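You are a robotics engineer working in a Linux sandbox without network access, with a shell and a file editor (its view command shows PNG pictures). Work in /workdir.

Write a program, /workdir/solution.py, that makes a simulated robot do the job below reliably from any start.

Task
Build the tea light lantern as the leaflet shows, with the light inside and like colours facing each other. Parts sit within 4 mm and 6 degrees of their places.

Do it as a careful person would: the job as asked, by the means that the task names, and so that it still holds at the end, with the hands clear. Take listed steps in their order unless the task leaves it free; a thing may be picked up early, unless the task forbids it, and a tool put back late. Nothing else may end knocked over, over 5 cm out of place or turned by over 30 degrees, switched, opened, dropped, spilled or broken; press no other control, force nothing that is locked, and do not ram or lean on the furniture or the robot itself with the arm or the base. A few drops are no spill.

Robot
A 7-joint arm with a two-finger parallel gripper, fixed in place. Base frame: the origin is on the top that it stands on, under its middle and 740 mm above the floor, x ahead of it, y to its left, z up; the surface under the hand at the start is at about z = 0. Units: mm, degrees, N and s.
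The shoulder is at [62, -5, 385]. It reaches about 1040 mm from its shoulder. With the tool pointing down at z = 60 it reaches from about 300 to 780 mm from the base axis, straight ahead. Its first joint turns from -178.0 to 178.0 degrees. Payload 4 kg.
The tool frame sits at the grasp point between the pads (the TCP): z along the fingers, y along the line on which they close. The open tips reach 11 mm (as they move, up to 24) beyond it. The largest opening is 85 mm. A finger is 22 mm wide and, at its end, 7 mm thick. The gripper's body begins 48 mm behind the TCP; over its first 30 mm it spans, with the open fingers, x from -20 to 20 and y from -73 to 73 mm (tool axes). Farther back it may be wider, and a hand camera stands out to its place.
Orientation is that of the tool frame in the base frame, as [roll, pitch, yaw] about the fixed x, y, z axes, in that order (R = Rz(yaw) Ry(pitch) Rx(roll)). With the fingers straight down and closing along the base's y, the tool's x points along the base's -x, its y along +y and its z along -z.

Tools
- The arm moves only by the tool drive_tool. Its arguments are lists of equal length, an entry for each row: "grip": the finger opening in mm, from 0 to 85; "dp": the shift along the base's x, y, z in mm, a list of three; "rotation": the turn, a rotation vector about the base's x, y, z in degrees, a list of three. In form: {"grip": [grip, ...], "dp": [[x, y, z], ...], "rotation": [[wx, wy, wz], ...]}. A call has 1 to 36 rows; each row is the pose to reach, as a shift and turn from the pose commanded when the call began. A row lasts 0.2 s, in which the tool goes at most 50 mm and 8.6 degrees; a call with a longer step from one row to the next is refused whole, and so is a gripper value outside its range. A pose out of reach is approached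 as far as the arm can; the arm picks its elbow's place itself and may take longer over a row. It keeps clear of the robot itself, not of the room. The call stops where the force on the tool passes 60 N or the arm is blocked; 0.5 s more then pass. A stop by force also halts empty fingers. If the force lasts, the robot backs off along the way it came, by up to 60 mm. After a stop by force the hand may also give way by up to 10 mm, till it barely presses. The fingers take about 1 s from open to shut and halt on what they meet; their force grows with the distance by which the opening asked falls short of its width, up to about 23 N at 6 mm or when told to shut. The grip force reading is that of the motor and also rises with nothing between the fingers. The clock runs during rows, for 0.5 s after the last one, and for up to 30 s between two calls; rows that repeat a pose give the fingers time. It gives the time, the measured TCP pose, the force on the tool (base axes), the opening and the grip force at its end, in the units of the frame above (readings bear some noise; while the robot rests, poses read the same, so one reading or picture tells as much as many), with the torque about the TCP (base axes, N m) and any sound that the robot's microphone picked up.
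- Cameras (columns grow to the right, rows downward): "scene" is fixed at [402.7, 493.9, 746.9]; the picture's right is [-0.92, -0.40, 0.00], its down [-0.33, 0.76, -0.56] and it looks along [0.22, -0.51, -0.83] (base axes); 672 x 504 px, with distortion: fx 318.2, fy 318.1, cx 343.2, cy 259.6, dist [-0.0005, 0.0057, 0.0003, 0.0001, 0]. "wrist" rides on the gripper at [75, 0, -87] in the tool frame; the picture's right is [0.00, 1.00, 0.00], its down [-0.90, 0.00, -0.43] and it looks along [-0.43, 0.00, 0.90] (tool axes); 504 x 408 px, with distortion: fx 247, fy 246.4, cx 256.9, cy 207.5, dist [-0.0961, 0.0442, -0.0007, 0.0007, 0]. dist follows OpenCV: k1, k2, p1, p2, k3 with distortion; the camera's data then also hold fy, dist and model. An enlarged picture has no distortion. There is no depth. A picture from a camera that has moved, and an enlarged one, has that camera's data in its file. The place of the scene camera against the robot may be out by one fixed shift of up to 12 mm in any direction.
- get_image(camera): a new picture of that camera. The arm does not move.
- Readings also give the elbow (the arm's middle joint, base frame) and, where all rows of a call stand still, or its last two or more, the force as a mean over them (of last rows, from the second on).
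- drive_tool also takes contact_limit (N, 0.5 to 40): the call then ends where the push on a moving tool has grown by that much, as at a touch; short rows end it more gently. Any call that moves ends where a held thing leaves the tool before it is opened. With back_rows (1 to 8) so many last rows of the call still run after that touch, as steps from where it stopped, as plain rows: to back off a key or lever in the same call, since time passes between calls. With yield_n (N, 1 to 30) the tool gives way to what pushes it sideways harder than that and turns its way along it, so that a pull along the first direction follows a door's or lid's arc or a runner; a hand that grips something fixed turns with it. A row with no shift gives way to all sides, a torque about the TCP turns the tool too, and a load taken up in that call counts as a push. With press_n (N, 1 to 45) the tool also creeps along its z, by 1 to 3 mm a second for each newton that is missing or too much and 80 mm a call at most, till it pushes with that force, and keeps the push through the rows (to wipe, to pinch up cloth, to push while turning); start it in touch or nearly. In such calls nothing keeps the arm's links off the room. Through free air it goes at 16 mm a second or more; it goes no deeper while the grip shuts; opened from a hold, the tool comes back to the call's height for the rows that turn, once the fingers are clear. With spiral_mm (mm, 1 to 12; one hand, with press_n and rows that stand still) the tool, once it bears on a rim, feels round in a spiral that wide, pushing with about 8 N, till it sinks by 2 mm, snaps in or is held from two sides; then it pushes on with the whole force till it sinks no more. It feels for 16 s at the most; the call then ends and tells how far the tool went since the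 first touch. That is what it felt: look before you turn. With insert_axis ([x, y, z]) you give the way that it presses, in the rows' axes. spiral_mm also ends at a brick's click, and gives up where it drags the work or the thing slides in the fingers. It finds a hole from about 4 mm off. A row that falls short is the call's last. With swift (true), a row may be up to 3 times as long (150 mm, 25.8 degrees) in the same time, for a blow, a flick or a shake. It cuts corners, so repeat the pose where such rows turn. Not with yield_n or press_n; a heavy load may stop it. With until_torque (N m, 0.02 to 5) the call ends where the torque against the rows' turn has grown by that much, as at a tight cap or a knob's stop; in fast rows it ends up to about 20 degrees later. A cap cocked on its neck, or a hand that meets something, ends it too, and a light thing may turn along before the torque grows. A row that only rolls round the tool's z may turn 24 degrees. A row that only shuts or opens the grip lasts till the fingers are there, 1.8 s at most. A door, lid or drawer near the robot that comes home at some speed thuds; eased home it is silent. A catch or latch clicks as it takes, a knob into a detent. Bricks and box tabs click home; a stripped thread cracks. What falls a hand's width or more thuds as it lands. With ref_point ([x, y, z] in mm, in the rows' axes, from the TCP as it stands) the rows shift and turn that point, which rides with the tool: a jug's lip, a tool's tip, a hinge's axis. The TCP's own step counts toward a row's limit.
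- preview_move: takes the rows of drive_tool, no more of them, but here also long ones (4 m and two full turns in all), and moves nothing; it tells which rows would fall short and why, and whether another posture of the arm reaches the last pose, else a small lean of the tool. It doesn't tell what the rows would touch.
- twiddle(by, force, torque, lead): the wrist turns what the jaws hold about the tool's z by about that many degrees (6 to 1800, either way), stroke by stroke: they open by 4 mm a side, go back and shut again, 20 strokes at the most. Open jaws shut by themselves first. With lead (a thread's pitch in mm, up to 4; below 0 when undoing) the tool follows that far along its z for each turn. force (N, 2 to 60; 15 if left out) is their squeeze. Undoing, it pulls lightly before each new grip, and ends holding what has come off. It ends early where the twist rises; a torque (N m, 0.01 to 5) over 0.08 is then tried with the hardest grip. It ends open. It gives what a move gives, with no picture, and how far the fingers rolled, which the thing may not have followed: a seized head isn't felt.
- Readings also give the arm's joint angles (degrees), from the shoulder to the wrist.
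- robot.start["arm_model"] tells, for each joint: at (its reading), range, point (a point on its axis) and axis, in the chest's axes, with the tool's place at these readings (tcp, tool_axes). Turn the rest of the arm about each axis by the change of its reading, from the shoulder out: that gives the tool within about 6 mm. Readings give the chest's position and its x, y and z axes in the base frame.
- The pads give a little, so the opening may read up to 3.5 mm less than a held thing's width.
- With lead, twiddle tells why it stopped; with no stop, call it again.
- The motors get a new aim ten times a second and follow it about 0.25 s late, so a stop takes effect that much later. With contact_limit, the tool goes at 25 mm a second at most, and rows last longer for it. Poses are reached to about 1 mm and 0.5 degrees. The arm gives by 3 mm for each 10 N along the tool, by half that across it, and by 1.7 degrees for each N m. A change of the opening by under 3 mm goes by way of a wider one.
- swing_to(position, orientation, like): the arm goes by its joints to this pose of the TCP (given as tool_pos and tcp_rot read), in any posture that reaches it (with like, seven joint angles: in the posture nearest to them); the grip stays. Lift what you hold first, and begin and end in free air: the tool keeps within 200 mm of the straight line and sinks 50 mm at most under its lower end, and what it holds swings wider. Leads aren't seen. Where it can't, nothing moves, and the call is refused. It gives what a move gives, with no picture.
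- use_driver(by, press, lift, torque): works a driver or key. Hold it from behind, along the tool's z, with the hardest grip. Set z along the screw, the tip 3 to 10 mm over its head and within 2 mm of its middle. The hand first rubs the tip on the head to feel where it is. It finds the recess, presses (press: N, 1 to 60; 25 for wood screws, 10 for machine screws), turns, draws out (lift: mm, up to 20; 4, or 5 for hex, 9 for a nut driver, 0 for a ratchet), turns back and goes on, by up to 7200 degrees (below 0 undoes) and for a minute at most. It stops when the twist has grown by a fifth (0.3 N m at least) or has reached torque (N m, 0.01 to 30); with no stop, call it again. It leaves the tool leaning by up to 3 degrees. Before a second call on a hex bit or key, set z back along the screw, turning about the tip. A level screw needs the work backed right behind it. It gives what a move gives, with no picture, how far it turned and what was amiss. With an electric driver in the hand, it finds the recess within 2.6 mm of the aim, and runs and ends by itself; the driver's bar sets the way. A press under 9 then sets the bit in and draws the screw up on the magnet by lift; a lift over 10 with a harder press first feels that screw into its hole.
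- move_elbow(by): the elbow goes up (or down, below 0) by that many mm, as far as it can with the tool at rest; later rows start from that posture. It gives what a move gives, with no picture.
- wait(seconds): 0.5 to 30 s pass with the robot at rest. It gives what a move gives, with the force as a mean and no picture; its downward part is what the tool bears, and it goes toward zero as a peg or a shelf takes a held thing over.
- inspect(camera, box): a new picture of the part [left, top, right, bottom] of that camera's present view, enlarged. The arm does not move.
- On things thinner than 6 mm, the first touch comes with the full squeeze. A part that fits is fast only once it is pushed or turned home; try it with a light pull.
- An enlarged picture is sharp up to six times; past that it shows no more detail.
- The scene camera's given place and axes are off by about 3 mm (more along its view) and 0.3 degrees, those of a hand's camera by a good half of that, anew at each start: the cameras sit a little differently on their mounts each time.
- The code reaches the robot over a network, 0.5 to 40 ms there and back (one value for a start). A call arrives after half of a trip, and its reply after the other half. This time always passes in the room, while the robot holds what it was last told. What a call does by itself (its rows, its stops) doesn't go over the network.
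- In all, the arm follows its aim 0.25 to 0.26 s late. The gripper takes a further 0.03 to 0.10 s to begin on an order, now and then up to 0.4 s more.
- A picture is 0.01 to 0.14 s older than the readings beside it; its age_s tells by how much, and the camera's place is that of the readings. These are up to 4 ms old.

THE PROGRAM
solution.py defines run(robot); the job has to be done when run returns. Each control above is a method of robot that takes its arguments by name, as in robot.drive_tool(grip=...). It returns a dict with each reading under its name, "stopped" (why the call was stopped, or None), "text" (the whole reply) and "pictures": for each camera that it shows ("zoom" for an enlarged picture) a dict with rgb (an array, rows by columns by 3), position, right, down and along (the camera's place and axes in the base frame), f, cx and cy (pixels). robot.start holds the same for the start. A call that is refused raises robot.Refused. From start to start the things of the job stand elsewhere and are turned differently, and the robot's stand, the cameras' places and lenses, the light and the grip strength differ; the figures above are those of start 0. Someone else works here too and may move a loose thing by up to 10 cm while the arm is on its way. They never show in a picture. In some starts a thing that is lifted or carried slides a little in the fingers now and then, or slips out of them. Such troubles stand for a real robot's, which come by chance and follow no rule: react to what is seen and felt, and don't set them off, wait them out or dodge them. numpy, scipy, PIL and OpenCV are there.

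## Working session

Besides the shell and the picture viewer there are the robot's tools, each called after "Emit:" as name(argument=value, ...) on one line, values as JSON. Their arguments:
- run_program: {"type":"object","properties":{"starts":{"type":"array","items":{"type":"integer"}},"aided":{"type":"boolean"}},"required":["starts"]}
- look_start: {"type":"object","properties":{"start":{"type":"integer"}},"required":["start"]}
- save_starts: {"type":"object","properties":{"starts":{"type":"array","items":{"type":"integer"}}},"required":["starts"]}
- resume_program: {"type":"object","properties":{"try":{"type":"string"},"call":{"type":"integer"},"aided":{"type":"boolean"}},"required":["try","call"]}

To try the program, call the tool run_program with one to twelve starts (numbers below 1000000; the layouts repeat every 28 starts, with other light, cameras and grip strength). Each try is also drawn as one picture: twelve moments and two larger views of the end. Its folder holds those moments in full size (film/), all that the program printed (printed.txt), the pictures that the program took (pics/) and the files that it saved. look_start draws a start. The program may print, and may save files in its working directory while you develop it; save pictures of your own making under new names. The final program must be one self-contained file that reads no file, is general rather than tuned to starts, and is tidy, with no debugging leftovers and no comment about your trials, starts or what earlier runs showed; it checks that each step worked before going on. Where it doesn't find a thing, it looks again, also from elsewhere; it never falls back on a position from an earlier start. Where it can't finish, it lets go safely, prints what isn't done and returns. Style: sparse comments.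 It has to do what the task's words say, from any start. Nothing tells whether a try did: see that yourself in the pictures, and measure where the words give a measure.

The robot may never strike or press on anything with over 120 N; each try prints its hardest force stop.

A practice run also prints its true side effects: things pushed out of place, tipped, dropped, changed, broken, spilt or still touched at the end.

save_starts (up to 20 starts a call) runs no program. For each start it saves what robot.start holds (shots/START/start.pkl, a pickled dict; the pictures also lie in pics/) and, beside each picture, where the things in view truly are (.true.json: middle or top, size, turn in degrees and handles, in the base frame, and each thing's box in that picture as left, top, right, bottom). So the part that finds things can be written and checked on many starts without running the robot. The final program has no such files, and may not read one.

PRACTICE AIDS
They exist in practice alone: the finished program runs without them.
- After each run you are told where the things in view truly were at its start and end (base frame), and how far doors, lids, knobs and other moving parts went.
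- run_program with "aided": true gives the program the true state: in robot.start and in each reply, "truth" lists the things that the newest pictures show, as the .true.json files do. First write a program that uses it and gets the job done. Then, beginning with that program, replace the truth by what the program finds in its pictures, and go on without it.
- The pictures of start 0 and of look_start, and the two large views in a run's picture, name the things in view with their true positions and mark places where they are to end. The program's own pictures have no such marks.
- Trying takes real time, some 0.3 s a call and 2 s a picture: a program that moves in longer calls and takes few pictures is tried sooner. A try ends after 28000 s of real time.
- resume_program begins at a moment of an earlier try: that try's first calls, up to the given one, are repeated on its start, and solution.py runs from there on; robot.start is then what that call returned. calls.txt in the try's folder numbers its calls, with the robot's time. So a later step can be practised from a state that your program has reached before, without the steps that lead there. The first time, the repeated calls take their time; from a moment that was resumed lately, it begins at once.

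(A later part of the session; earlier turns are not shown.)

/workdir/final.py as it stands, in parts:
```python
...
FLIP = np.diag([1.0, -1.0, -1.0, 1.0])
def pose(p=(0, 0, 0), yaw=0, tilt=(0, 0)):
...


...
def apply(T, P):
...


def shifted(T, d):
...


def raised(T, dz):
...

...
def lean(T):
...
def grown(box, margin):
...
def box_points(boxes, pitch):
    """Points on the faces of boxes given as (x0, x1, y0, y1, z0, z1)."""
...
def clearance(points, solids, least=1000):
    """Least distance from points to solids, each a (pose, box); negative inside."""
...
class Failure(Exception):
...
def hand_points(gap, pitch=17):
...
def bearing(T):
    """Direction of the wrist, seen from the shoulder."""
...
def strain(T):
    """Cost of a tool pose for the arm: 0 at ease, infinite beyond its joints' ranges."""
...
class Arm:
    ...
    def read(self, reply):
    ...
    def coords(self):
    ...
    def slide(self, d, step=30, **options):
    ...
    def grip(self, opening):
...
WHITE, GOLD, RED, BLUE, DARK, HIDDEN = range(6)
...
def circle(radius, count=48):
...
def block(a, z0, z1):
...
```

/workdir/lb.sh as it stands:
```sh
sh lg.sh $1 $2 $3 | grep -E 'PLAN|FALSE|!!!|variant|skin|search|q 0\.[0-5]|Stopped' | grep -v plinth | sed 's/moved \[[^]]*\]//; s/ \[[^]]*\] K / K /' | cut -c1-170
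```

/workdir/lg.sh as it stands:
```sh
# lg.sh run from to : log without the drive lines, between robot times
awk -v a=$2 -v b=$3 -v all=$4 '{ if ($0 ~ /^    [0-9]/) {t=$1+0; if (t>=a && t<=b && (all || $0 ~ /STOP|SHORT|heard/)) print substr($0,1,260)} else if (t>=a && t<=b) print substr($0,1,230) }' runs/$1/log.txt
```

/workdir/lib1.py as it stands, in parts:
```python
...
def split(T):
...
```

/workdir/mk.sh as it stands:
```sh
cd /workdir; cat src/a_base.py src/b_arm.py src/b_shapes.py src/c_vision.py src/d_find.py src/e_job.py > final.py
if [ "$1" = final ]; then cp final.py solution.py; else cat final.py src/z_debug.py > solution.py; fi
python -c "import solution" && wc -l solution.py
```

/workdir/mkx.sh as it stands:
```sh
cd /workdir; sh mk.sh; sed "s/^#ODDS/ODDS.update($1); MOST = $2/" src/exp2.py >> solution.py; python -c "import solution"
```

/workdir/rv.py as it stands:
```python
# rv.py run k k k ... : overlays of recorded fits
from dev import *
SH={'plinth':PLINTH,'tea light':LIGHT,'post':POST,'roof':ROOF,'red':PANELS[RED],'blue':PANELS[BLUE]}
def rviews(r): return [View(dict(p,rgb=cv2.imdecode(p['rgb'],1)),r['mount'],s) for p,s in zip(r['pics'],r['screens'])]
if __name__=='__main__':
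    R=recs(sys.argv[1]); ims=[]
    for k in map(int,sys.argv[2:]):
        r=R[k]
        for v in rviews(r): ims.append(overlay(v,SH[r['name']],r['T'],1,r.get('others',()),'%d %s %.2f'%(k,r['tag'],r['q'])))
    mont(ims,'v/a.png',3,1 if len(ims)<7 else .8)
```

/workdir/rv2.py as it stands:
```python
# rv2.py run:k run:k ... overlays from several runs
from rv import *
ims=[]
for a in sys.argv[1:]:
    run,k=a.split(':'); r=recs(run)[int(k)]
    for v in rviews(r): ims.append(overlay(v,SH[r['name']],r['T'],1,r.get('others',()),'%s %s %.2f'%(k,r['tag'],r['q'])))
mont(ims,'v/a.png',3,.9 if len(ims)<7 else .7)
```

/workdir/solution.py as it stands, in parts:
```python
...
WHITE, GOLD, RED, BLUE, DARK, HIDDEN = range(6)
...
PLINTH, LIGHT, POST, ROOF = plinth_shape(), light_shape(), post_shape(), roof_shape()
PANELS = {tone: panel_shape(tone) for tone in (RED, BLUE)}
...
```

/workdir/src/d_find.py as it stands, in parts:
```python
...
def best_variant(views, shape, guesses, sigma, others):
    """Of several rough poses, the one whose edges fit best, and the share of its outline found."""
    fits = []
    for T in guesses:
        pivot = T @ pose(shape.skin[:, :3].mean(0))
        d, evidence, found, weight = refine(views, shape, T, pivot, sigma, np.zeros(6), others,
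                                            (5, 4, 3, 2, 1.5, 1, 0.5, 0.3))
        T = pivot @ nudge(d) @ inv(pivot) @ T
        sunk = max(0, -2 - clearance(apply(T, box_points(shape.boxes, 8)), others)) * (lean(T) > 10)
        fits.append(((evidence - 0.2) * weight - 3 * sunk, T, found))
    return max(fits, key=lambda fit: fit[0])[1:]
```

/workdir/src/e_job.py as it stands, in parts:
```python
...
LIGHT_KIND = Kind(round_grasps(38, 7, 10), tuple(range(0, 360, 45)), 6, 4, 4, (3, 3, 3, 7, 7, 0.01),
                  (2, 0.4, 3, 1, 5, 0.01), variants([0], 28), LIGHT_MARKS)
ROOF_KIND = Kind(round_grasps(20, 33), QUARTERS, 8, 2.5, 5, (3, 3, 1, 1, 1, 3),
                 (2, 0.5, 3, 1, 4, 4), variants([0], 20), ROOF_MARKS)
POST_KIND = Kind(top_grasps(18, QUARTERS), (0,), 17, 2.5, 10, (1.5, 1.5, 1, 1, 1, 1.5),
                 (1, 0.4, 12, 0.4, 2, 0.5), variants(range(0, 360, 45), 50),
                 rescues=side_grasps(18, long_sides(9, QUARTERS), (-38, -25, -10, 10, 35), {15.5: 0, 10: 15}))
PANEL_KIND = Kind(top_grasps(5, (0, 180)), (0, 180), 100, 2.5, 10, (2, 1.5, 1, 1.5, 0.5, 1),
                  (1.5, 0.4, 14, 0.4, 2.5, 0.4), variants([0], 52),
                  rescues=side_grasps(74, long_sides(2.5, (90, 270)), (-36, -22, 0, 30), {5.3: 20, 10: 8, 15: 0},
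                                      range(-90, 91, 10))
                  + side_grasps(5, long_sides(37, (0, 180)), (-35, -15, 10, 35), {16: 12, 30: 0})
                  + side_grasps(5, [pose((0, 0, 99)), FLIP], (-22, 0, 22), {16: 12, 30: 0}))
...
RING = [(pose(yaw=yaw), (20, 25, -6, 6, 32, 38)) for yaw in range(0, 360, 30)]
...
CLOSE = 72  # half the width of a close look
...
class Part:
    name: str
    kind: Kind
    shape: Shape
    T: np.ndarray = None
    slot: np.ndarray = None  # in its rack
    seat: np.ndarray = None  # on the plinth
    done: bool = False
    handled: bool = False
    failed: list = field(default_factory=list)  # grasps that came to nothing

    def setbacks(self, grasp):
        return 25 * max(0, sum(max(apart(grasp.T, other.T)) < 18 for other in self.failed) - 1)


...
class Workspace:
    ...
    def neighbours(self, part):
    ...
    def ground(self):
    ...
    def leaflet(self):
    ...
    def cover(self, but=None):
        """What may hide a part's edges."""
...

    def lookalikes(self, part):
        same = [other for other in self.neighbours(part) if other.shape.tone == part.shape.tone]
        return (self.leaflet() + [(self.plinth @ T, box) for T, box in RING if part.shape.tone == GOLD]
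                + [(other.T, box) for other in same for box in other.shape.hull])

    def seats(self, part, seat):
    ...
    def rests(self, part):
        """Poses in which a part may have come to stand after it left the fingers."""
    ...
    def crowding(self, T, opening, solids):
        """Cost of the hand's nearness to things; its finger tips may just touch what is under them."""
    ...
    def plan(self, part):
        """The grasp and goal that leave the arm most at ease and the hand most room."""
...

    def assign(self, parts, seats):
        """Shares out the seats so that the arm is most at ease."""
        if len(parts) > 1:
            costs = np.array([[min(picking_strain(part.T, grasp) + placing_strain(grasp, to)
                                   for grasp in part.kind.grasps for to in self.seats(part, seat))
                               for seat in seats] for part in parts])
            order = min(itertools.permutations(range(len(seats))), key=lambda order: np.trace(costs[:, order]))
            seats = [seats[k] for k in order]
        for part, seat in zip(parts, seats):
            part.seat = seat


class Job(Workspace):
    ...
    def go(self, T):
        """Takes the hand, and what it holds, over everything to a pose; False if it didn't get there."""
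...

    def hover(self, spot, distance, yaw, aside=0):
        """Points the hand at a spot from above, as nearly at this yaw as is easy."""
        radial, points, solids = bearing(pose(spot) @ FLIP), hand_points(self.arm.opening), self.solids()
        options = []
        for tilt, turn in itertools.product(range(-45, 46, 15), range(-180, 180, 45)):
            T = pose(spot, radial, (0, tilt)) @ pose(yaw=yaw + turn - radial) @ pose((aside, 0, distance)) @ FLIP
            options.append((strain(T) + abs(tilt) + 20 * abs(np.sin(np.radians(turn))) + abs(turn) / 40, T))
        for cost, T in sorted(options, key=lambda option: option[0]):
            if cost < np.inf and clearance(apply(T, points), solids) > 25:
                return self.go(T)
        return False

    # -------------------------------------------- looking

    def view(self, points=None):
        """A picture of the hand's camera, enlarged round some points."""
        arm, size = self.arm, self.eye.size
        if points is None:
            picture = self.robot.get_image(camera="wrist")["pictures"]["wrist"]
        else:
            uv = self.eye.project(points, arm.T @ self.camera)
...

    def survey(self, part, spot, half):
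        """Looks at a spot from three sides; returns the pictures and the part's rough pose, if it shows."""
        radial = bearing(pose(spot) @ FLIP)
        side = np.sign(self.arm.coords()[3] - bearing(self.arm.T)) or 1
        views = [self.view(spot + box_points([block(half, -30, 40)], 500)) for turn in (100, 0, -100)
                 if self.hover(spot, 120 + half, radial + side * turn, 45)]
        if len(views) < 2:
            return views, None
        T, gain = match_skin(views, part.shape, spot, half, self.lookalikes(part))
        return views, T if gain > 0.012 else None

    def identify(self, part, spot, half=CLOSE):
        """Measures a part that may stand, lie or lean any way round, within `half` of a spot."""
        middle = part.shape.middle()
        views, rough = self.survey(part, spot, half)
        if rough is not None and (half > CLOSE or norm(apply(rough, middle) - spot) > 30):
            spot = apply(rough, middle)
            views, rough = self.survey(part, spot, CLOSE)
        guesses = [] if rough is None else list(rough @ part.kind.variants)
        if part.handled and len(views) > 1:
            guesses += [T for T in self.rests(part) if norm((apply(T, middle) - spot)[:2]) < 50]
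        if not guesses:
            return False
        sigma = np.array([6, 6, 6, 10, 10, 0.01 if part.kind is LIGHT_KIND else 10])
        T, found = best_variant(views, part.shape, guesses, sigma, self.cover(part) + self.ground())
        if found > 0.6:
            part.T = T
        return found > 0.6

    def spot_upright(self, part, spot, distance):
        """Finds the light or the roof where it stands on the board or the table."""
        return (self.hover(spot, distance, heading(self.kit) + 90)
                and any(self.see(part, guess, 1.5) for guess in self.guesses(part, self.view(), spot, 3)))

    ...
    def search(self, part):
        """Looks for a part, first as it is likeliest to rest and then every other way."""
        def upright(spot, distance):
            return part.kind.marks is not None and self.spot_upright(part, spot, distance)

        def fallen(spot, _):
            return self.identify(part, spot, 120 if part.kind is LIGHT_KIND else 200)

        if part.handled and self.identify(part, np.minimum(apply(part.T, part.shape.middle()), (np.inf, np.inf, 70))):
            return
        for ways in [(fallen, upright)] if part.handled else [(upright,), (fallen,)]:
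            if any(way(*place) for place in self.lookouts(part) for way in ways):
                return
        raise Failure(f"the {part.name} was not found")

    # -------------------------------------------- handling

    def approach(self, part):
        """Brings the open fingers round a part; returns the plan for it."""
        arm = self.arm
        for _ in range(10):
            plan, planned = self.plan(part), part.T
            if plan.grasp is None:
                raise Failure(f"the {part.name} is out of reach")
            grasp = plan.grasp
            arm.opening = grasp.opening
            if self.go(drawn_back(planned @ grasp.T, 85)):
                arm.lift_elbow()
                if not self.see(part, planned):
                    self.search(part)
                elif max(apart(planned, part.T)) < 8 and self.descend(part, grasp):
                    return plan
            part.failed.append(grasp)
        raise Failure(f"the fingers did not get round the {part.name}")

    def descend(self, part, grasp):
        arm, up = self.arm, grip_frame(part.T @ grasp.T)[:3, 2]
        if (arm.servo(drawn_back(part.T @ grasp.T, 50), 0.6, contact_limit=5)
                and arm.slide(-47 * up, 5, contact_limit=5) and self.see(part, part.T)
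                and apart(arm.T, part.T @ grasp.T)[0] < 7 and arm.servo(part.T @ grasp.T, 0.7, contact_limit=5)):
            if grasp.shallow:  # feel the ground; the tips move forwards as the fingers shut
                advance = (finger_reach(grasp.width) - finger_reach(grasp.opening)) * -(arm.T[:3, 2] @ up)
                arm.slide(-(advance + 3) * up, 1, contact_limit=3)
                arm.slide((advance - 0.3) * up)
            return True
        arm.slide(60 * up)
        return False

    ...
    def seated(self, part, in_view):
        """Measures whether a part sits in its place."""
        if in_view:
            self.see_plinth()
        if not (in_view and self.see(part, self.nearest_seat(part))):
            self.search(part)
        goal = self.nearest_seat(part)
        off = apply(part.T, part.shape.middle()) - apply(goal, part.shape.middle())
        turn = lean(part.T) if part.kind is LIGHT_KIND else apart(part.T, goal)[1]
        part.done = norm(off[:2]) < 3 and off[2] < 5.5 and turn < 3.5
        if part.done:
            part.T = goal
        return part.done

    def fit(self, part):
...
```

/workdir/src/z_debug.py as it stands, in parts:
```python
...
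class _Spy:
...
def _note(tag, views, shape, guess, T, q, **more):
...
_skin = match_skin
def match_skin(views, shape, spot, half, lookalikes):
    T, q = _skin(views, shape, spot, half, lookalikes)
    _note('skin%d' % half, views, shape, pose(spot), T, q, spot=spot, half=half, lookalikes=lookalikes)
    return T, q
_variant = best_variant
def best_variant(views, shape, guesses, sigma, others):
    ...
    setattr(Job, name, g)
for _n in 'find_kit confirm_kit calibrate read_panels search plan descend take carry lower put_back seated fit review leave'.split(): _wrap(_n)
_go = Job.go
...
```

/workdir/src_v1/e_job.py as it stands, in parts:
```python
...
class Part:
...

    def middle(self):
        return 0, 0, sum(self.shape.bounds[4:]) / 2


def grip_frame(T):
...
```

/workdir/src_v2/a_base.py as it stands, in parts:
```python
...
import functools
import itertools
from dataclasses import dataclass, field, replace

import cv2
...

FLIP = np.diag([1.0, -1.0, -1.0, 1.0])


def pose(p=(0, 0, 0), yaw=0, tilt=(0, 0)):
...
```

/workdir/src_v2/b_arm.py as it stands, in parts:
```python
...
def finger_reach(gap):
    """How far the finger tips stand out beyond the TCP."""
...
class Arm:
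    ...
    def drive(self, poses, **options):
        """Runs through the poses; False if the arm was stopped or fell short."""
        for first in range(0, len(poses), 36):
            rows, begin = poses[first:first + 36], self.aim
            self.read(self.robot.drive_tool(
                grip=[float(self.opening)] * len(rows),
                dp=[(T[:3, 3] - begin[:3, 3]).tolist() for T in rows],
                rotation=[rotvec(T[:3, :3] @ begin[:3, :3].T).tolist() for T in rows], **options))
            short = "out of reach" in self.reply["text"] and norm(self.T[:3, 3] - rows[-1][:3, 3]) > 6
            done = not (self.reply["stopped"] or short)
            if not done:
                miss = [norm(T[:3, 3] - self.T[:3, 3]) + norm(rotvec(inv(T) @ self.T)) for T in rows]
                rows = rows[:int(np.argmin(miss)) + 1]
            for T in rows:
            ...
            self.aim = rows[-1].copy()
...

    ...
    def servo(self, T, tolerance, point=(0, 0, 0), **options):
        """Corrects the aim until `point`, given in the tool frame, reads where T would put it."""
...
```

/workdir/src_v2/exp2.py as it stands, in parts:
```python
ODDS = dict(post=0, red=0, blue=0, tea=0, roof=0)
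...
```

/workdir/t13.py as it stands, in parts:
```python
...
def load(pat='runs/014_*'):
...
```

```bash
cd /workdir; python - <<'E'
p='src/e_job.py'; s=open(p).read()
def rep(a,b):
    global s
    assert s.count(a)==1,(s.count(a),a)
    s=s.replace(a,b)
rep('''    def lookalikes(self, part):
        same = [other for other in self.neighbours(part) if other.shape.tone == part.shape.tone]
        return (self.leaflet() + [(self.plinth @ T, box) for T, box in RING if part.shape.tone == GOLD]
                + [(other.T, box) for other in same for box in other.shape.hull])
''','''    def twins(self, part):
        return [other for other in self.neighbours(part) if other.shape.tone == part.shape.tone]

    def lookalikes(self, part):
        return (self.leaflet() + [(self.plinth @ T, box) for T, box in RING if part.shape.tone == GOLD]
                + [(other.T, box) for other in self.twins(part) for box in other.shape.hull])
''')
a=s.index('    def survey(self'); b=s.index('    def spot_upright')
s=s[:a]+'''    def survey(self, part, spot, half):
        """Looks at a spot from three sides; returns the pictures and rough poses of the part."""
        radial, views = bearing(pose(spot) @ FLIP), []
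        side = np.sign(self.arm.coords()[3] - bearing(self.arm.T)) or 1
        for turn in (100, 0, -100):
            if self.hover(spot, 120 + half, radial + side * turn, 45):
                views.append(self.view(spot + box_points([block(half, -30, 40)], 500)))
        return views, match_skin(views, part.shape, spot, half, self.lookalikes(part)) if len(views) > 1 else []

    def identify(self, part, spot, half=CLOSE):
        """Measures a part that may stand, lie or lean any way round, within `half` of a spot."""
        middle = part.shape.middle()
        views, rough = self.survey(part, spot, half)
        if rough and (half > CLOSE or norm(apply(rough[0], middle) - spot) > 30):
            spot = apply(rough[0], middle)
            views, rough = self.survey(part, spot, CLOSE)
        guesses = [T @ variant for T in rough for variant in part.kind.variants]
        if part.handled and len(views) > 1:
            guesses += [T for T in self.rests(part) if norm((apply(T, middle) - spot)[:2]) < 50]
        if not guesses:
            return False
        sigma = np.array([6, 6, 6, 10, 10, 0.01 if part.kind is LIGHT_KIND else 10])
        T, found = best_variant(views, part.shape, guesses, sigma, self.cover(part) + self.ground())
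        if found > 0.6:
            part.T = T
        return found > 0.6

'''+s[b:]
rep('''        radial, points, solids = bearing(pose(spot) @ FLIP), hand_points(self.arm.opening), self.solids()
        options = []
''','''        radial, points, solids = bearing(pose(spot) @ FLIP), hand_points(85), self.solids()
        options = []
''')
rep('''            if cost < np.inf and clearance(apply(T, points), solids) > 25:
                return self.go(T)
        return False
''','''            if cost < np.inf and clearance(apply(T, points), solids) > 25 and self.go(T):
                if self.arm.opening < 85:
                    self.arm.grip(85)
                return True
        return False
''')
rep('''        if part.handled and self.identify(part, np.minimum(apply(part.T, part.shape.middle()), (np.inf, np.inf, 70))):
            return
''','''        def beside(other):
            return self.identify(part, np.minimum(other.middle(), (np.inf, np.inf, 70)))

        if part.handled and beside(part):
            return
''')
rep('''        raise Failure(f"the {part.name} was not found")

    # -------------------------------------------- handling
''','''        if not any(beside(other) for other in self.twins(part)):
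            raise Failure(f"the {part.name} was not found")

    # -------------------------------------------- handling
''')
rep('''    def setbacks(self, grasp):''','''    def middle(self):
        return apply(self.T, self.shape.middle())

    def setbacks(self, grasp):''')
rep("off = apply(part.T, part.shape.middle()) - apply(goal, part.shape.middle())","off = part.middle() - apply(goal, part.shape.middle())")
rep('''    def assign(self, parts, seats):''','''    def pull(self, part):
        """Where to set the shut finger tips on a part, and the shift that gets it into the open."""
        solids = self.solids(part)
        body, halo = (apply(part.T, box_points([grown(part.shape.bounds, margin)], 10)) for margin in (-1.5, 25))
        halo[:, 2] = body[:, 2].min()

        def room(d):
            way = np.vstack([body + k * d for k in np.linspace(0.1, 1, 7)])
            return sum(weight * clearance(points, solids + self.ground(), 0)
                       for weight, points in ((5, way), (1, halo + d))) - strain(pose(part.middle() + d) @ FLIP) / 20

        d = max([np.r_[step, 0] for length in (45, 80) for step in circle(length, 24)], key=room)
        poses = [pose(part.middle() + (0, 0, 5), bearing(part.T @ FLIP), (0, tilt)) @ pose((0, 0, 24), yaw) @ FLIP
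                 for yaw in range(0, 360, 20) for tilt in (-20, 0, 20)]
        return min(poses, key=lambda T: strain(T) + lean(T @ FLIP) + max(
            self.crowding(shifted(T, k * d), 0, solids) for k in (0, 0.3, 0.6, 1))), d

    def assign(self, parts, seats):''')
rep('''            plan, planned = self.plan(part), part.T
            if plan.grasp is None:
                raise Failure(f"the {part.name} is out of reach")
            grasp = plan.grasp
''','''            plan, planned = self.plan(part), part.T
            if plan.cost + 40 * len(part.failed) > 450 and lean(part.T) > 45 and self.drag(part):
                continue
            if plan.grasp is None:
                raise Failure(f"the {part.name} is out of reach")
            grasp = plan.grasp
''')
rep('''    def descend(self, part, grasp):''','''    def drag(self, part):
        """Pulls a fallen part that the fingers can't get round into the open."""
        arm, (T, d) = self.arm, self.pull(part)
        arm.opening = 0
        if not self.go(raised(T, 45)):
            return False
        arm.slide((0, 0, -60), 3, contact_limit=4)
        arm.slide(d, 4, press_n=5, yield_n=12)
        arm.aim = arm.T.copy()
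        arm.slide((0, 0, 60))
        part.T, part.handled, part.failed, self.upset = shifted(part.T, d), True, [], True
        self.search(part)
        return True

    def descend(self, part, grasp):''')
open(p,'w').write(s)
p='src/z_debug.py'; s=open(p).read()
rep('''    T, q = _skin(views, shape, spot, half, lookalikes)
    _note('skin%d' % half, views, shape, pose(spot), T, q, spot=spot, half=half, lookalikes=lookalikes)
    return T, q''','''    L = _skin(views, shape, spot, half, lookalikes)
    _note('skin%d' % half, views, shape, pose(spot), (L + [pose(spot)])[0], len(L) / 10, spot=spot, half=half, lookalikes=lookalikes)
    return L''')
rep("search plan descend","search plan drag descend")
open(p,'w').write(s)
E
sed -i "s/PLAN|FALSE/PLAN|drag|FALSE/" lb.sh; grep -h PLAN runs/01[67]_*/log.txt | awk '$3>330' | cut -c1-120 | sort -k3 -n | awk 'NR%3==0' | head -30; grep -c . runs/017_start0/log.txt
```

```text
# PLAN 398 w74s [ 0. 15. 48.] lean 30>71 goal [160. 190.  60.] [0.2 0.7 0.6] entry 0
# PLAN 722 w74s [ -0. -12.  20.] lean 1>0 goal [150. -90.  11.] [-0.8 -0.6  0. ] entry 0
# PLAN 918 w74s [ 0. 15. 84.] lean 29>30 goal [  0. 190.   3.] [-0.9  0.4  0. ] entry 0
# PLAN 941 w74s [ 0. 12. 72.] lean 1>0 goal [240. -90.  11.] [-0.5 -0.9  0. ] entry 0
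438
```

```bash
cd /workdir; python - <<'E'
p='src/e_job.py'; s=open(p).read()
def rep(a,b):
    global s
    assert s.count(a)==1,(s.count(a),a)
    s=s.replace(a,b)
a=s.index('    def hover(self'); b=s.index('    # -------------------------------------------- looking')
s=s[:a]+'''    def hover(self, spot, distance, yaw, aside=0):
        """Points the open hand at a spot from above, as nearly at this yaw as is easy."""
        radial, solids, options = bearing(pose(spot) @ FLIP), self.solids(), []
        for tilt, turn in itertools.product(range(-45, 46, 15), range(-180, 180, 45)):
            T = pose(spot, radial, (0, tilt)) @ pose(yaw=yaw + turn - radial) @ pose((aside, 0, distance)) @ FLIP
            if strain(T) < np.inf and clearance(apply(T, hand_points(85)), solids, 30) > 25:
                options.append((strain(T) + abs(tilt) + 20 * abs(np.sin(np.radians(turn))) + abs(turn) / 40, T))
        there = bool(options) and self.go(min(options, key=lambda option: option[0])[1])
        if there and self.arm.opening < 85:
            self.arm.grip(85)
        return there

'''+s[b:]
open(p,'w').write(s)
E
cat >> src/exp2.py <<'E'
_approach = Job.approach
def approach(s, part):
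    if ODDS.get('drag') and lean(part.T) > 45 and not hasattr(part, 'dragged'):
        part.dragged = True; s.drag(part)
    return _approach(s, part)
Job.approach = approach
E
sh mkx.sh "red=0.9,post=0.15,drag=1" 3
```

```text
1573 solution.py
```

Emit:
run_program(starts=[1,8,23,15,17,9], aided=true)

```text
start 1: the program ran to its end; ended at 1456 s after 817 calls; force stops 0; side effects: none; picture: runs/018_start1/film.png
truly, at the start (base frame, mm): battery tea light middle [764.0, 170.0, 27.0], turned -100.0 degrees; grooved lantern post middle [675.0, 215.0, 70.0], turned 0.0 degrees; grooved lantern post middle [728.0, 215.0, 70.0], turned 0.0 degrees; grooved lantern post middle [781.0, 215.0, 70.0], turned 0.0 degrees; grooved lantern post middle [834.0, 215.0, 70.0], turned 0.0 degrees; red window panel middle [425.0, 220.0, 58.0], turned -90.0 degrees; blue window panel middle [375.0, 220.0, 58.0], turned -90.0 degrees; red window panel middle [325.0, 220.0, 58.0], turned -90.0 degrees; blue window panel middle [275.0, 220.0, 58.0], turned -90.0 degrees; stepped lantern roof middle [365.0, 85.0, 33.0], turned -180.0 degrees; lantern leaflet middle [625.0, -112.0, 133.0], turned 178.0 degrees; marble lantern plinth middle [550.0, 185.0, 23.0], turned -180.0 degrees; black project board middle [550.0, 160.0, 15.0], turned -180.0 degrees
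truly, at the end (base frame, mm): grooved lantern post middle [508.0, 227.0, 74.0], turned -90.0 degrees; grooved lantern post middle [593.0, 227.0, 74.0], turned -180.0 degrees; grooved lantern post middle [508.0, 143.0, 74.0], turned 0.0 degrees; grooved lantern post middle [593.0, 143.0, 74.0], turned 90.0 degrees; red window panel middle [550.0, 226.0, 82.0], turned 0.0 degrees; stepped lantern roof middle [551.0, 185.0, 149.0], turned -180.0 degrees; marble lantern plinth middle [551.0, 185.0, 23.0], turned -180.0 degrees; black project board middle [550.0, 160.0, 15.0], turned -180.0 degrees; lantern leaflet middle [625.0, -112.0, 133.0], turned 178.0 degrees
!!! dropped red panel at [-56.  40. 254.] 276.0 The lantern is built. FALSE: go carry/red panel put_back/ seated/ go carry/red panel put_back/ seated/ go carry/red panel put_back/ seated/ seated/ seated/

start 8: the program ran to its end; ended at 1504 s after 623 calls; force stops 0; side effects: none; picture: runs/018_start8/film.png
truly, at the start (base frame, mm): battery tea light middle [31.0, -418.0, 27.0], turned -25.0 degrees; grooved lantern post middle [215.0, -575.0, 70.0], turned -90.0 degrees; grooved lantern post middle [215.0, -628.0, 70.0], turned -90.0 degrees; grooved lantern post middle [215.0, -681.0, 70.0], turned -90.0 degrees; grooved lantern post middle [215.0, -734.0, 70.0], turned -90.0 degrees; red window panel middle [220.0, -325.0, 58.0], turned -180.0 degrees; blue window panel middle [220.0, -275.0, 58.0], turned -180.0 degrees; red window panel middle [220.0, -225.0, 58.0], turned -180.0 degrees; blue window panel middle [220.0, -175.0, 58.0], turned -180.0 degrees; stepped lantern roof middle [87.0, -230.0, 33.0], turned -33.0 degrees; marble lantern plinth middle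 [185.0, -450.0, 23.0], turned 90.0 degrees; black project board middle [160.0, -450.0, 15.0], turned 90.0 degrees
truly, at the end (base frame, mm): battery tea light middle [186.0, -451.0, 51.0], turned -26.0 degrees; grooved lantern post middle [227.0, -408.0, 74.0], turned 180.0 degrees; grooved lantern post middle [227.0, -492.0, 74.0], turned 90.0 degrees; grooved lantern post middle [143.0, -408.0, 74.0], turned -90.0 degrees; grooved lantern post middle [143.0, -492.0, 74.0], turned 0.0 degrees; red window panel middle [286.0, -334.0, 21.0], turned 179.0 degrees; blue window panel middle [220.0, -273.0, 58.0], turned -180.0 degrees; red window panel middle [227.0, -451.0, 82.0], turned 90.0 degrees; blue window panel middle [220.0, -175.0, 58.0], turned -180.0 degrees; stepped lantern roof middle [56.0, -214.0, 33.0], turned -35.0 degrees; marble lantern plinth middle [185.0, -450.0, 23.0], turned 90.0 degrees; black project board middle [160.0, -450.0, 15.0], turned 90.0 degrees; lantern leaflet middle [-111.0, -434.0, 133.0], turned 91.0 degrees
!!! dropped red panel at [-112.   39.  253.] 243.9 !!! dropped red panel at [-128.   34.  221.] 684.6 Stopped: the fingers did not get round the red panel. Not in place: red panel, blue panel, blue panel, roof. FALSE: go carry/red panel put_back/ seated/ seated/ go carry/red panel put_back/ seated/

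start 23: the program ran to its end; ended at 1215 s after 513 calls; force stops 0; side effects: none; picture: runs/018_start23/film.png
truly, at the start (base frame, mm): battery tea light middle [345.0, 339.0, 27.0], turned 90.0 degrees; grooved lantern post middle [375.0, 235.0, 70.0], turned 180.0 degrees; grooved lantern post middle [322.0, 235.0, 70.0], turned 180.0 degrees; grooved lantern post middle [269.0, 235.0, 70.0], turned 180.0 degrees; grooved lantern post middle [216.0, 235.0, 70.0], turned 180.0 degrees; red window panel middle [625.0, 230.0, 58.0], turned 90.0 degrees; blue window panel middle [675.0, 230.0, 58.0], turned 90.0 degrees; red window panel middle [725.0, 230.0, 58.0], turned 90.0 degrees; blue window panel middle [775.0, 230.0, 58.0], turned 90.0 degrees; stepped lantern roof middle [736.0, 344.0, 33.0], turned -180.0 degrees; lantern leaflet middle [505.0, 555.0, 133.0], turned 1.0 degrees
truly, at the end (base frame, mm): battery tea light middle [500.0, 266.0, 51.0], turned 45.0 degrees; grooved lantern post middle [542.0, 307.0, 74.0], turned 180.0 degrees; grooved lantern post middle [458.0, 307.0, 74.0], turned -90.0 degrees; grooved lantern post middle [542.0, 223.0, 74.0], turned 90.0 degrees; grooved lantern post middle [458.0, 223.0, 74.0], turned 0.0 degrees; red window panel middle [612.0, 310.0, 27.0], turned 40.0 degrees; blue window panel middle [675.0, 230.0, 58.0], turned 90.0 degrees; red window panel middle [500.0, 223.0, 82.0], turned -180.0 degrees; blue window panel middle [775.0, 230.0, 58.0], turned 90.0 degrees; stepped lantern roof middle [736.0, 344.0, 33.0], turned -180.0 degrees; marble lantern plinth middle [500.0, 265.0, 23.0], turned 0.0 degrees; black project board middle [500.0, 290.0, 15.0], turned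 0.0 degrees; lantern leaflet middle [505.0, 555.0, 133.0], turned 1.0 degrees
!!! dropped red panel at [-19.  41. 253.] 246.6 !!! dropped red panel at [-125.   34.  224.] 463.0 Stopped: the fingers did not get round the red panel. Not in place: red panel, blue panel, blue panel, roof. FALSE: go carry/red panel put_back/ seated/ seated/ go carry/red panel put_back/ seated/

start 15: the program ran to its end; ended at 1281 s after 534 calls; force stops 0; side effects: none; picture: runs/018_start15/film.png
truly, at the start (base frame, mm): battery tea light middle [500.0, 56.0, 27.0], turned 136.0 degrees; grooved lantern post middle [575.0, 215.0, 70.0], turned 0.0 degrees; grooved lantern post middle [628.0, 215.0, 70.0], turned 0.0 degrees; grooved lantern post middle [681.0, 215.0, 70.0], turned 0.0 degrees; grooved lantern post middle [734.0, 215.0, 70.0], turned 0.0 degrees; red window panel middle [325.0, 220.0, 58.0], turned -90.0 degrees; blue window panel middle [275.0, 220.0, 58.0], turned -90.0 degrees; red window panel middle [225.0, 220.0, 58.0], turned -90.0 degrees; blue window panel middle [175.0, 220.0, 58.0], turned -90.0 degrees; stepped lantern roof middle [220.0, 77.0, 33.0], turned 93.0 degrees; lantern leaflet middle [459.0, -113.0, 133.0], turned 179.0 degrees; marble lantern plinth middle [450.0, 185.0, 23.0], turned -180.0 degrees; black project board middle [450.0, 160.0, 15.0], turned -180.0 degrees
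truly, at the end (base frame, mm): battery tea light middle [450.0, 185.0, 51.0], turned 135.0 degrees; grooved lantern post middle [410.0, 227.0, 74.0], turned -90.0 degrees; grooved lantern post middle [493.0, 143.0, 74.0], turned 90.0 degrees; grooved lantern post middle [492.0, 227.0, 74.0], turned 180.0 degrees; grooved lantern post middle [409.0, 143.0, 74.0], turned 1.0 degrees; red window panel middle [323.0, 220.0, 58.0], turned -90.0 degrees; blue window panel middle [275.0, 220.0, 58.0], turned -90.0 degrees; red window panel middle [368.0, 211.0, 30.0], turned 180.0 degrees; blue window panel middle [175.0, 220.0, 58.0], turned -90.0 degrees; stepped lantern roof middle [220.0, 77.0, 33.0], turned 93.0 degrees; marble lantern plinth middle [451.0, 185.0, 23.0], turned 180.0 degrees; black project board middle [450.0, 160.0, 15.0], turned 180.0 degrees; lantern leaflet middle [459.0, -113.0, 133.0], turned 179.0 degrees
!!! dropped post at [ 66. -18. 272.] 165.8 !!! dropped red panel at [-56.  40. 254.] 490.2 Stopped: the fingers did not get round the red panel. Not in place: red panel, blue panel, red panel, blue panel, roof. FALSE: go carry/post put_back/ seated/ seated/ go carry/red panel put_back/ seated/

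start 17: the program ran to its end; ended at 678 s after 470 calls; force stops 0; side effects: none; picture: runs/018_start17/film.png
truly, at the start (base frame, mm): battery tea light middle [567.0, -10.0, 27.0], turned 3.0 degrees; grooved lantern post middle [725.0, 115.0, 70.0], turned 0.0 degrees; grooved lantern post middle [778.0, 115.0, 70.0], turned 0.0 degrees; grooved lantern post middle [831.0, 115.0, 70.0], turned 0.0 degrees; grooved lantern post middle [884.0, 115.0, 70.0], turned 0.0 degrees; red window panel middle [475.0, 120.0, 58.0], turned -90.0 degrees; blue window panel middle [425.0, 120.0, 58.0], turned -90.0 degrees; red window panel middle [375.0, 120.0, 58.0], turned -90.0 degrees; blue window panel middle [325.0, 120.0, 58.0], turned -90.0 degrees; stepped lantern roof middle [340.0, -23.0, 33.0], turned 99.0 degrees; marble lantern plinth middle [600.0, 85.0, 23.0], turned -180.0 degrees; black project board middle [600.0, 60.0, 15.0], turned -180.0 degrees
truly, at the end (base frame, mm): grooved lantern post middle [643.0, 128.0, 74.0], turned -180.0 degrees; grooved lantern post middle [558.0, 127.0, 74.0], turned -90.0 degrees; grooved lantern post middle [558.0, 43.0, 74.0], turned 0.0 degrees; grooved lantern post middle [643.0, 43.0, 74.0], turned 90.0 degrees; red window panel middle [601.0, 128.0, 82.0], turned 180.0 degrees; blue window panel middle [558.0, 85.0, 82.0], turned -90.0 degrees; stepped lantern roof middle [600.0, 86.0, 149.0], turned 90.0 degrees; marble lantern plinth middle [600.0, 85.0, 23.0], turned 180.0 degrees; black project board middle [600.0, 60.0, 15.0], turned -180.0 degrees; lantern leaflet middle [600.0, -210.0, 133.0], turned 180.0 degrees
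!!! dropped post at [ 82.  37. 155.] 126.3 !!! dropped red panel at [-126.   35.  224.] 328.4 The lantern is built. FALSE: go carry/post put_back/ seated/ go carry/red panel put_back/ seated/ seated/

start 9: the program ran to its end; ended at 638 s after 437 calls; force stops 0; side effects: none; picture: runs/018_start9/film.png
truly, at the start (base frame, mm): battery tea light middle [573.0, 360.0, 25.0], turned -68.0 degrees; grooved lantern post middle [675.0, 265.0, 70.0], turned 0.0 degrees; grooved lantern post middle [728.0, 265.0, 70.0], turned 0.0 degrees; grooved lantern post middle [781.0, 265.0, 70.0], turned 0.0 degrees; grooved lantern post middle [834.0, 265.0, 70.0], turned 0.0 degrees; red window panel middle [425.0, 270.0, 58.0], turned -90.0 degrees; blue window panel middle [375.0, 270.0, 58.0], turned -90.0 degrees; red window panel middle [325.0, 270.0, 58.0], turned -90.0 degrees; blue window panel middle [275.0, 270.0, 58.0], turned -90.0 degrees; stepped lantern roof middle [319.0, 150.0, 33.0], turned 9.0 degrees; lantern leaflet middle [629.0, -61.0, 133.0], turned 179.0 degrees; marble lantern plinth middle [550.0, 235.0, 23.0], turned -180.0 degrees; black project board middle [550.0, 210.0, 15.0], turned -180.0 degrees
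truly, at the end (base frame, mm): grooved lantern post middle [509.0, 276.0, 74.0], turned -90.0 degrees; grooved lantern post middle [592.0, 277.0, 74.0], turned 180.0 degrees; grooved lantern post middle [509.0, 192.0, 74.0], turned 0.0 degrees; red window panel middle [550.0, 276.0, 82.0], turned -180.0 degrees; blue window panel middle [509.0, 234.0, 82.0], turned -90.0 degrees; stepped lantern roof middle [550.0, 234.0, 149.0], turned 0.0 degrees; marble lantern plinth middle [550.0, 235.0, 23.0], turned -180.0 degrees; black project board middle [550.0, 210.0, 15.0], turned -180.0 degrees; lantern leaflet middle [629.0, -61.0, 133.0], turned 179.0 degrees
!!! dropped post at [243.  18. 152.] 186.2 !!! dropped red panel at [-149.   10.  230.] 408.2 The lantern is built. FALSE: go carry/post put_back/ seated/ seated/ go carry/red panel put_back/ seated/
```

```bash
cd /workdir; sh lb.sh 018_start8 684 900 | grep -v skin; sh lg.sh 018_start8 720 790 1 | grep -A8 drag | cut -c1-200 | head -24; echo; sh lb.sh 018_start23 463 700 | grep -v skin; echo; sh lb.sh 018_start15 490 720 | grep -v skin; python rv2.py 018_start8:$(grep variant runs/018_start8/log.txt | tail -1 | awk '{print substr($1,2)}') 018_start23:$(grep variant runs/018_start23/log.txt | tail -1 | awk '{print substr($1,2)}') 018_start15:$(grep variant runs/018_start15/log.txt | tail -1 | awk '{print substr($1,2)}')
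```

```text
!!! dropped red panel at [-128.   34.  221.] 684.6
# FALSE go
# FALSE carry/red panel
# FALSE put_back/
# search red panel 687.2 call 375
  @98 715.1 red variant q 0.86 K [-114.   51.   32.] yaw 178.8 tilt 71.4  ERR [ 0.11 -0.53  0.69] 179.0 72
# FALSE seated/
# drag red panel 715.1 call 388
# search red panel 737.4 call 392
  @101 767.9 red variant q 0.87 K [-115.  100.   20.] yaw 28.3 tilt 90.2  ERR [-0.39 -0.26 -0.48] 178.0 90
# PLAN 485 w74s [ -0. -13.  12.] lean 32>10 goal [240. -90.  11.] [-0.7 -0.7  0. ] entry 0
# drag red panel 767.9 call 410
# search red panel 811.3 call 415
  @105 838.6 red variant q 0.87 K [-115.  100.   21.] yaw -151.5 tilt 90.2  ERR [ 0.4  -0.04  0.  ] 178.0 90
# PLAN 469 w74s [ 0. 13. 12.] lean 32>10 goal [240. -90.  11.] [-0.7 -0.7  0. ] entry 0
# drag red panel 838.6 call 431
# search red panel 880.6 call 435
# drag red panel 767.9 call 410

!!! dropped red panel at [-125.   34.  224.] 463.0
# FALSE go
# FALSE carry/red panel
# FALSE put_back/
# search red panel 465.7 call 307
  @87 493.5 red variant q 0.90 K [-107.  -11.   34.] yaw -150.9 tilt 89.4  ERR [-0.09  0.01  0.43] 27.0 89
# FALSE seated/
# drag red panel 493.5 call 321
# search red panel 515.0 call 325
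  @90 540.4 red variant q 0.90 K [-113.  -45.   28.] yaw -119.3 tilt 95.5  ERR [ 0.06 -0.65  0.67] 39.0 95
# PLAN 1588 w5 [46.  0.  6.] lean 72>45 goal [160. 190.  37.] [-0.3  1.   0. ] entry 0
# drag red panel 540.4 call 339
# search red panel 582.9 call 343
  @94 607.1 red variant q 0.89 K [-113.  -45.   28.] yaw 60.8 tilt 95.8  ERR [-0.19 -0.5   0.81] 39.0 95
# PLAN 1544 w5 [-46.   0.   6.] lean 72>45 goal [160. 190.  37.] [-0.3  1.   0. ] entry 0
# drag red panel 607.1 call 356
# search red panel 646.5 call 361
  @98 669.7 red variant q 0.90 K [-113.  -45.   28.] yaw -118.9 tilt 95.5  ERR [-0.27 -0.33  0.88] 39.0 95
# PLAN 1541 w5 [46.  0.  6.] lean 72>45 goal [160. 190.  37.] [-0.3  1.   0. ] entry 0
# drag red panel 669.7 call 374

!!! dropped red panel at [-56.  40. 254.] 490.2
# FALSE go
# FALSE carry/red panel
# FALSE put_back/
# search red panel 492.9 call 291
  @75 521.8 red variant q 0.92 K [-74.  11.  34.] yaw 58.2 tilt 89.6  ERR [ 0.77 -0.93 -0.8 ] -162.0 90
# FALSE seated/
# drag red panel 521.8 call 304
# search red panel 540.4 call 308
  @78 565.9 red variant q 0.93 K [-78.  12.  32.] yaw 47.0 tilt 89.9  ERR [ 0.03 -0.93 -0.41] -171.0 90
# PLAN 889 w74s [ 0. 15. 88.] lean 47>30 goal [150. -90.  11.] [-0.6 -0.8  0. ] entry 0
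# drag red panel 565.9 call 323
# search red panel 607.2 call 328
  @82 637.2 red variant q 0.91 K [-80.  14.  31.] yaw -139.5 tilt 89.9  ERR [ 0.71 -0.35 -0.88] -175.0 90
# PLAN 1026 w5 [-47.   0.  81.] lean 56>75 goal [-225.   35.   58.] [0. 0. 1.] entry 22
# drag red panel 637.2 call 342
# search red panel 685.5 call 349
  @86 712.3 red variant q 0.89 K [-81.  15.  30.] yaw -143.7 tilt 89.9  ERR [ 0.38 -1.06 -0.43] -178.0 90
# PLAN 959 w74s [ -0. -15.  91.] lean 39>20 goal [240. -90.  11.] [-0.6 -0.8  0. ] entry 0
# drag red panel 712.3 call 363
```

View /workdir/v/a.png

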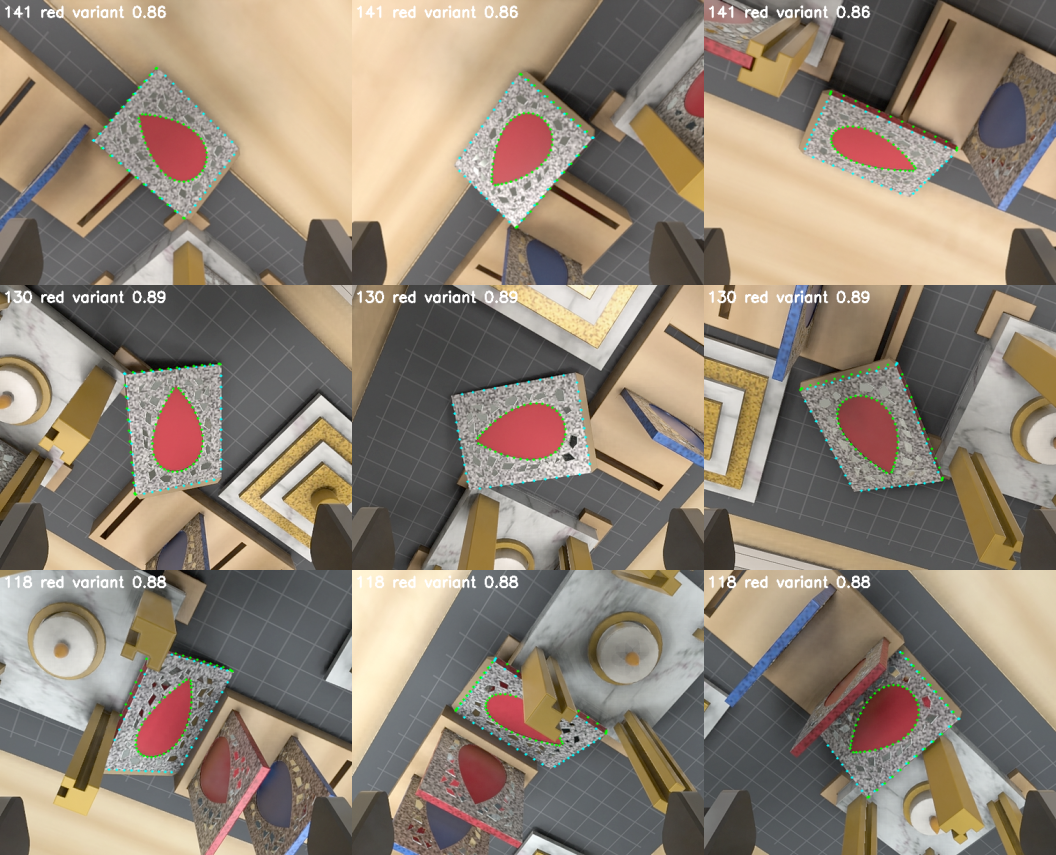

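```bash
cd /workdir; for a in "8 715" "8 767" "23 540" "15 565"; do set -- $a; grep -A7 "^# drag red panel $2" runs/018_start$1/log.txt | grep -v travel | sed 's/ el \[[^]]*\]//' | cut -c1-210; done
```

```text
# drag red panel 715.1 call 388
    731.5 follow [ 236.11 -336.53   59.  ] err [-0.11 -1.27  0.  ] F [-0.1, 0.4, 1.1] g 0.1 4 [-58  47   7 120 -22  14  18] STOP stopped in row 18: the force on the tool changed by as much  
    736.3 follow [ 316.11 -336.53   59.  ] err [  0.89  -0.47 -21.6 ] F [0.3, 0.1, -0.9] g 0.1  [-46  52  10 112 -25  19  10]  
    737.4 follow [ 317.  -337.    97.4] err [-1.9 -1.4 -0.8] F [-0.4, 0.0, 0.6] g 0.1  [-44  44  14 112 -22  26   8]  
# search red panel 737.4 call 392
# drag red panel 767.9 call 410
    805.4 follow [ 285.61 -335.26   50.8 ] err [-0.41  0.56  0.  ] F [0.0, 0.4, 0.9] g 0.0 4 [-53  49   4 115  -9  16 -33] STOP stopped in row 17: the force on the tool changed by as much  
    810.1 follow [ 365.61 -335.26   50.8 ] err [ -0.71   0.26 -26.9 ] F [-1.9, 0.6, 3.9] g 0.0  [-44  55   6 105 -12  21 -39]  
    811.3 follow [ 364.9 -335.    83.9] err [-1.   2.4 -1.2] F [-0.2, 0.2, 0.0] g 0.0  [-42  47   8 106 -12  28 -40]  
# search red panel 811.3 call 415
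    815.7 grip [ 327.59 -359.34  212.52] err [-1.99 -0.46 -1.22] F [0.09, 0.08, 0.19] g 85.0  [-36  33  27 104 -20  47 -75]  
# drag red panel 540.4 call 339
    578.6 follow [613.06 309.35  56.5 ] err [ 0.14 -0.65  0.  ] F [0.4, -0.5, 1.8] g 0.0 4 [ 19  68 -23  61  26  55 110] STOP stopped in row 17: the force on the tool changed by as much  
    581.8 follow [613.06 354.35  56.5 ] err [ -0.16  -0.85 -13.9 ] F [0.0, -1.8, 2.8] g 0.0  [ 24  72 -23  53  25  58 108]  
    582.9 follow [612.9 353.5 102.6] err [ 0.3 -0.7 -2. ] F [-0.2, -1.4, -0.2] g 0.0  [ 24  67 -24  53  24  63 108]  
# search red panel 582.9 call 343
    586.6 grip [582.58 387.45 219.67] err [ 0.42 -0.25 -1.57] F [0.17, 0.2, -0.03] g 85.1  [ 29  58 -21  50  18  74  87]  
# drag red panel 565.9 call 323
    603.0 follow [373.03 197.07  67.4 ] err [-1.03 -0.07  0.  ] F [-1.5, 0.2, -0.2] g 0.3 4 [ 35  45   4 122 -11  13 -32] STOP stopped in row 16: the force on the tool changed by as much  
    606.1 follow [373.03 242.07  67.4 ] err [-0.03  0.03 -0.2 ] F [-1.7, -0.3, 2.7] g 0.3  [ 42  46   6 117 -12  17 -36]  
    607.2 follow [373.  242.1 127.2] err [-2.3  0.1 -0.6] F [-0.3, 0.7, -0.6] g 0.3  [ 44  38   8 117 -11  26 -37]  
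# search red panel 607.2 call 328
    611.6 grip [393.95 202.24 224.59] err [-1.05 -1.14 -1.99] F [0.14, -0.04, 0.11] g 84.6  [ 51  26  27 114 -17  44 -75]  
```

```bash
cd /workdir; python - <<'E'
p='src/e_job.py'; s=open(p).read()
def rep(a,b):
    global s
    assert s.count(a)==1,(s.count(a),a)
    s=s.replace(a,b)
a=s.index('    def pull(self'); b=s.index('    def assign(self')
s=s[:a]+'''    def way_out(self, part):
        """Where to set the shut finger tips behind a part, and the direction that pushes it into the open."""
        solids, options = self.solids(part), []
        body, halo = (apply(part.T, box_points([grown(part.shape.bounds, margin)], 6)) for margin in (-1.5, 25))
        halo[:, 2] = body[:, 2].min()
        for way in np.c_[circle(1, 16), np.zeros(16)]:
            swept = np.vstack([body + k * way for k in range(10, 71, 15)])
            cost = (150 * sum(way @ old > 0.9 for old in part.shoves) - 20 * clearance(swept, solids + self.ground(), 0)
                    - 5 * clearance(halo + 70 * way, solids + self.ground(), 0))
            rear = body[np.argmin(body @ way + 3 * abs(np.cross(body - part.middle(), way)[:, 2]))]
            for yaw, tilt in itertools.product(range(0, 360, 30), (-25, -10, 0, 10, 25)):
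                T = pose(rear - 18 * way, yaw, (0, tilt)) @ pose((0, 0, finger_reach(0) - 2)) @ FLIP
                options.append((cost + strain(T) + strain(shifted(T, 90 * way)) + abs(tilt), T, way))
        best = np.inf, None, None
        for cost, T, way in sorted(options, key=first):
            if cost < best[0]:
                cost += sum(self.crowding(shifted(T, k * way), 0, solids) * weight
                            for k, weight in ((0, 2), (30, 1), (60, 0.5), (90, 0.2)))
                best = min(best, (cost, T, way), key=first)
        return best[1:]

'''+s[b:]
a=s.index('    def drag(self'); b=s.index('    def descend(self')
s=s[:a]+'''    def shove(self, part):
        """Pushes a fallen part that the fingers can't get round into the open."""
        arm, (T, way) = self.arm, self.way_out(part)
        if T is None:
            raise Failure(f"the {part.name} is out of reach")
        part.shoves.append(way)
        arm.opening = 0
        if self.go(raised(T, 45)) and arm.servo(raised(T, 45), 1):
            if not arm.slide((0, 0, -47), 3, contact_limit=3):
                arm.slide((0, 0, 1))
            arm.slide(90 * way, 4, contact_limit=10)
            arm.slide((0, 0, 60) - 5 * way, 15)
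            part.T, part.handled, part.failed, self.upset = shifted(part.T, 50 * way), True, [], True
            self.search(part)

'''+s[b:]
rep('''            if plan.cost + 40 * len(part.failed) > 450 and lean(part.T) > 45 and self.drag(part):
                continue
''','''            if plan.cost + 40 * len(part.failed) > 450 + 100 * len(part.shoves) and lean(part.T) > 45:
                self.shove(part)
                continue
''')
rep('''    failed: list = field(default_factory=list)  # grasps that came to nothing
''','''    failed: list = field(default_factory=list)  # grasps that came to nothing
    shoves: list = field(default_factory=list)  # directions in which it was pushed
''')
s=s.replace("key=lambda option: option[0]","key=first")
open(p,'w').write(s)
p='src/d_find.py'; s=open(p).read()
rep("key=lambda fit: fit[0]","key=first"); open(p,'w').write(s)
p='src/a_base.py'; s=open(p).read()
rep("import itertools\n","import itertools\nimport operator\n")
rep("FLIP = np.diag([1.0, -1.0, -1.0, 1.0])\n","FLIP = np.diag([1.0, -1.0, -1.0, 1.0])\nfirst = operator.itemgetter(0)\n")
open(p,'w').write(s)
p='src/b_arm.py'; s=open(p).read()
rep("""        for first in range(0, len(poses), 36):
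            rows, begin = poses[first:first + 36], self.aim""","""        for k in range(0, len(poses), 36):
            rows, begin = poses[k:k + 36], self.aim""")
open(p,'w').write(s)
E
sed -i 's/search plan drag descend/search plan shove descend/' src/z_debug.py; sed -i 's/s.drag(part)/s.shove(part)/' src/exp2.py; sed -i 's/|drag|/|shove|/' lb.sh
cat > mkr.py <<'E'
# mkr.py RUN CALL : solution.py that resumes with the world of the last plan record before that call
import sys,pickle,base64,re,os,numpy as np
run,call=sys.argv[1],int(sys.argv[2]); os.system('sh mk.sh')
R=pickle.load(open(f'runs/{run}/rec.pkl','rb')); k=0
for l in open(f'runs/{run}/log.txt'):
    m=re.match(r'  @(\d+)',l)
    if m: k=int(m[1])
    m=re.search(r' call (\d+)',l)
    if m and int(m[1])>=call: break
plan=[r for r in R[:k+2] if r['tag']=='plan'][-1]; last=[r for r in R[:k+1] if 'mount' in r][-1]
n=int(run.split('start')[1])%28; s=pickle.load(open(f'shots/{n}/start.pkl','rb')); s={a:b for a,b in s.items() if a!='truth'}
s['pictures']={'wrist':dict(s['pictures']['wrist'],rgb=None)}
S=dict(start=s,plan=plan,mount=last['mount'],T=last['T'])
open('solution.py','a').write('''
import base64
S = pickle.loads(base64.b64decode(%r))
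def build(job):
    SH={'tea light':(LIGHT,LIGHT_KIND),'post':(POST,POST_KIND),'roof':(ROOF,ROOF_KIND),'red panel':(PANELS[RED],PANEL_KIND),'blue panel':(PANELS[BLUE],PANEL_KIND)}
    arm=job.arm; arm.read(job.robot.wait(seconds=0.5)); arm.aim=arm.T.copy(); j=arm.reply['joint angles']; arm.yaw=bearing(arm.T)+j[6]+j[4]
    r=S['plan']; job.kit,job.plinth,job.mount=r['kit'],r['plinth'],S['mount']
    for n,T,slot,seat,me in r['parts']:
        job.parts.append(Part(n,SH[n][1],SH[n][0],T,slot,seat))
        if me: p=job.parts[-1]
    p.T=S['T']; p.handled=True; job.search(p); job.fit(p)
Job.build=build
S['start']['pictures']['wrist']['rgb']=np.zeros((408,504,3),np.uint8)
_Spy.__init__=lambda s,r: s.__dict__.update(_r=r,start=S['start'],Refused=r.Refused)
'''%base64.b64encode(pickle.dumps(S)))
E
python mkr.py 018_start15 304; ls shots | tr '\n' ' '; sed -n '303,306p' runs/018_start15/calls.txt | cut -c1-150
```

```text
1582 solution.py
0 1 10 11 12 13 14 15 16 17 18 19 2 20 21 22 23 24 25 26 27 3 4 5 6 8 9 303 521.8 s drive_tool
304 521.8 s inspect
305 531.2 s drive_tool
306 534.6 s drive_tool
```

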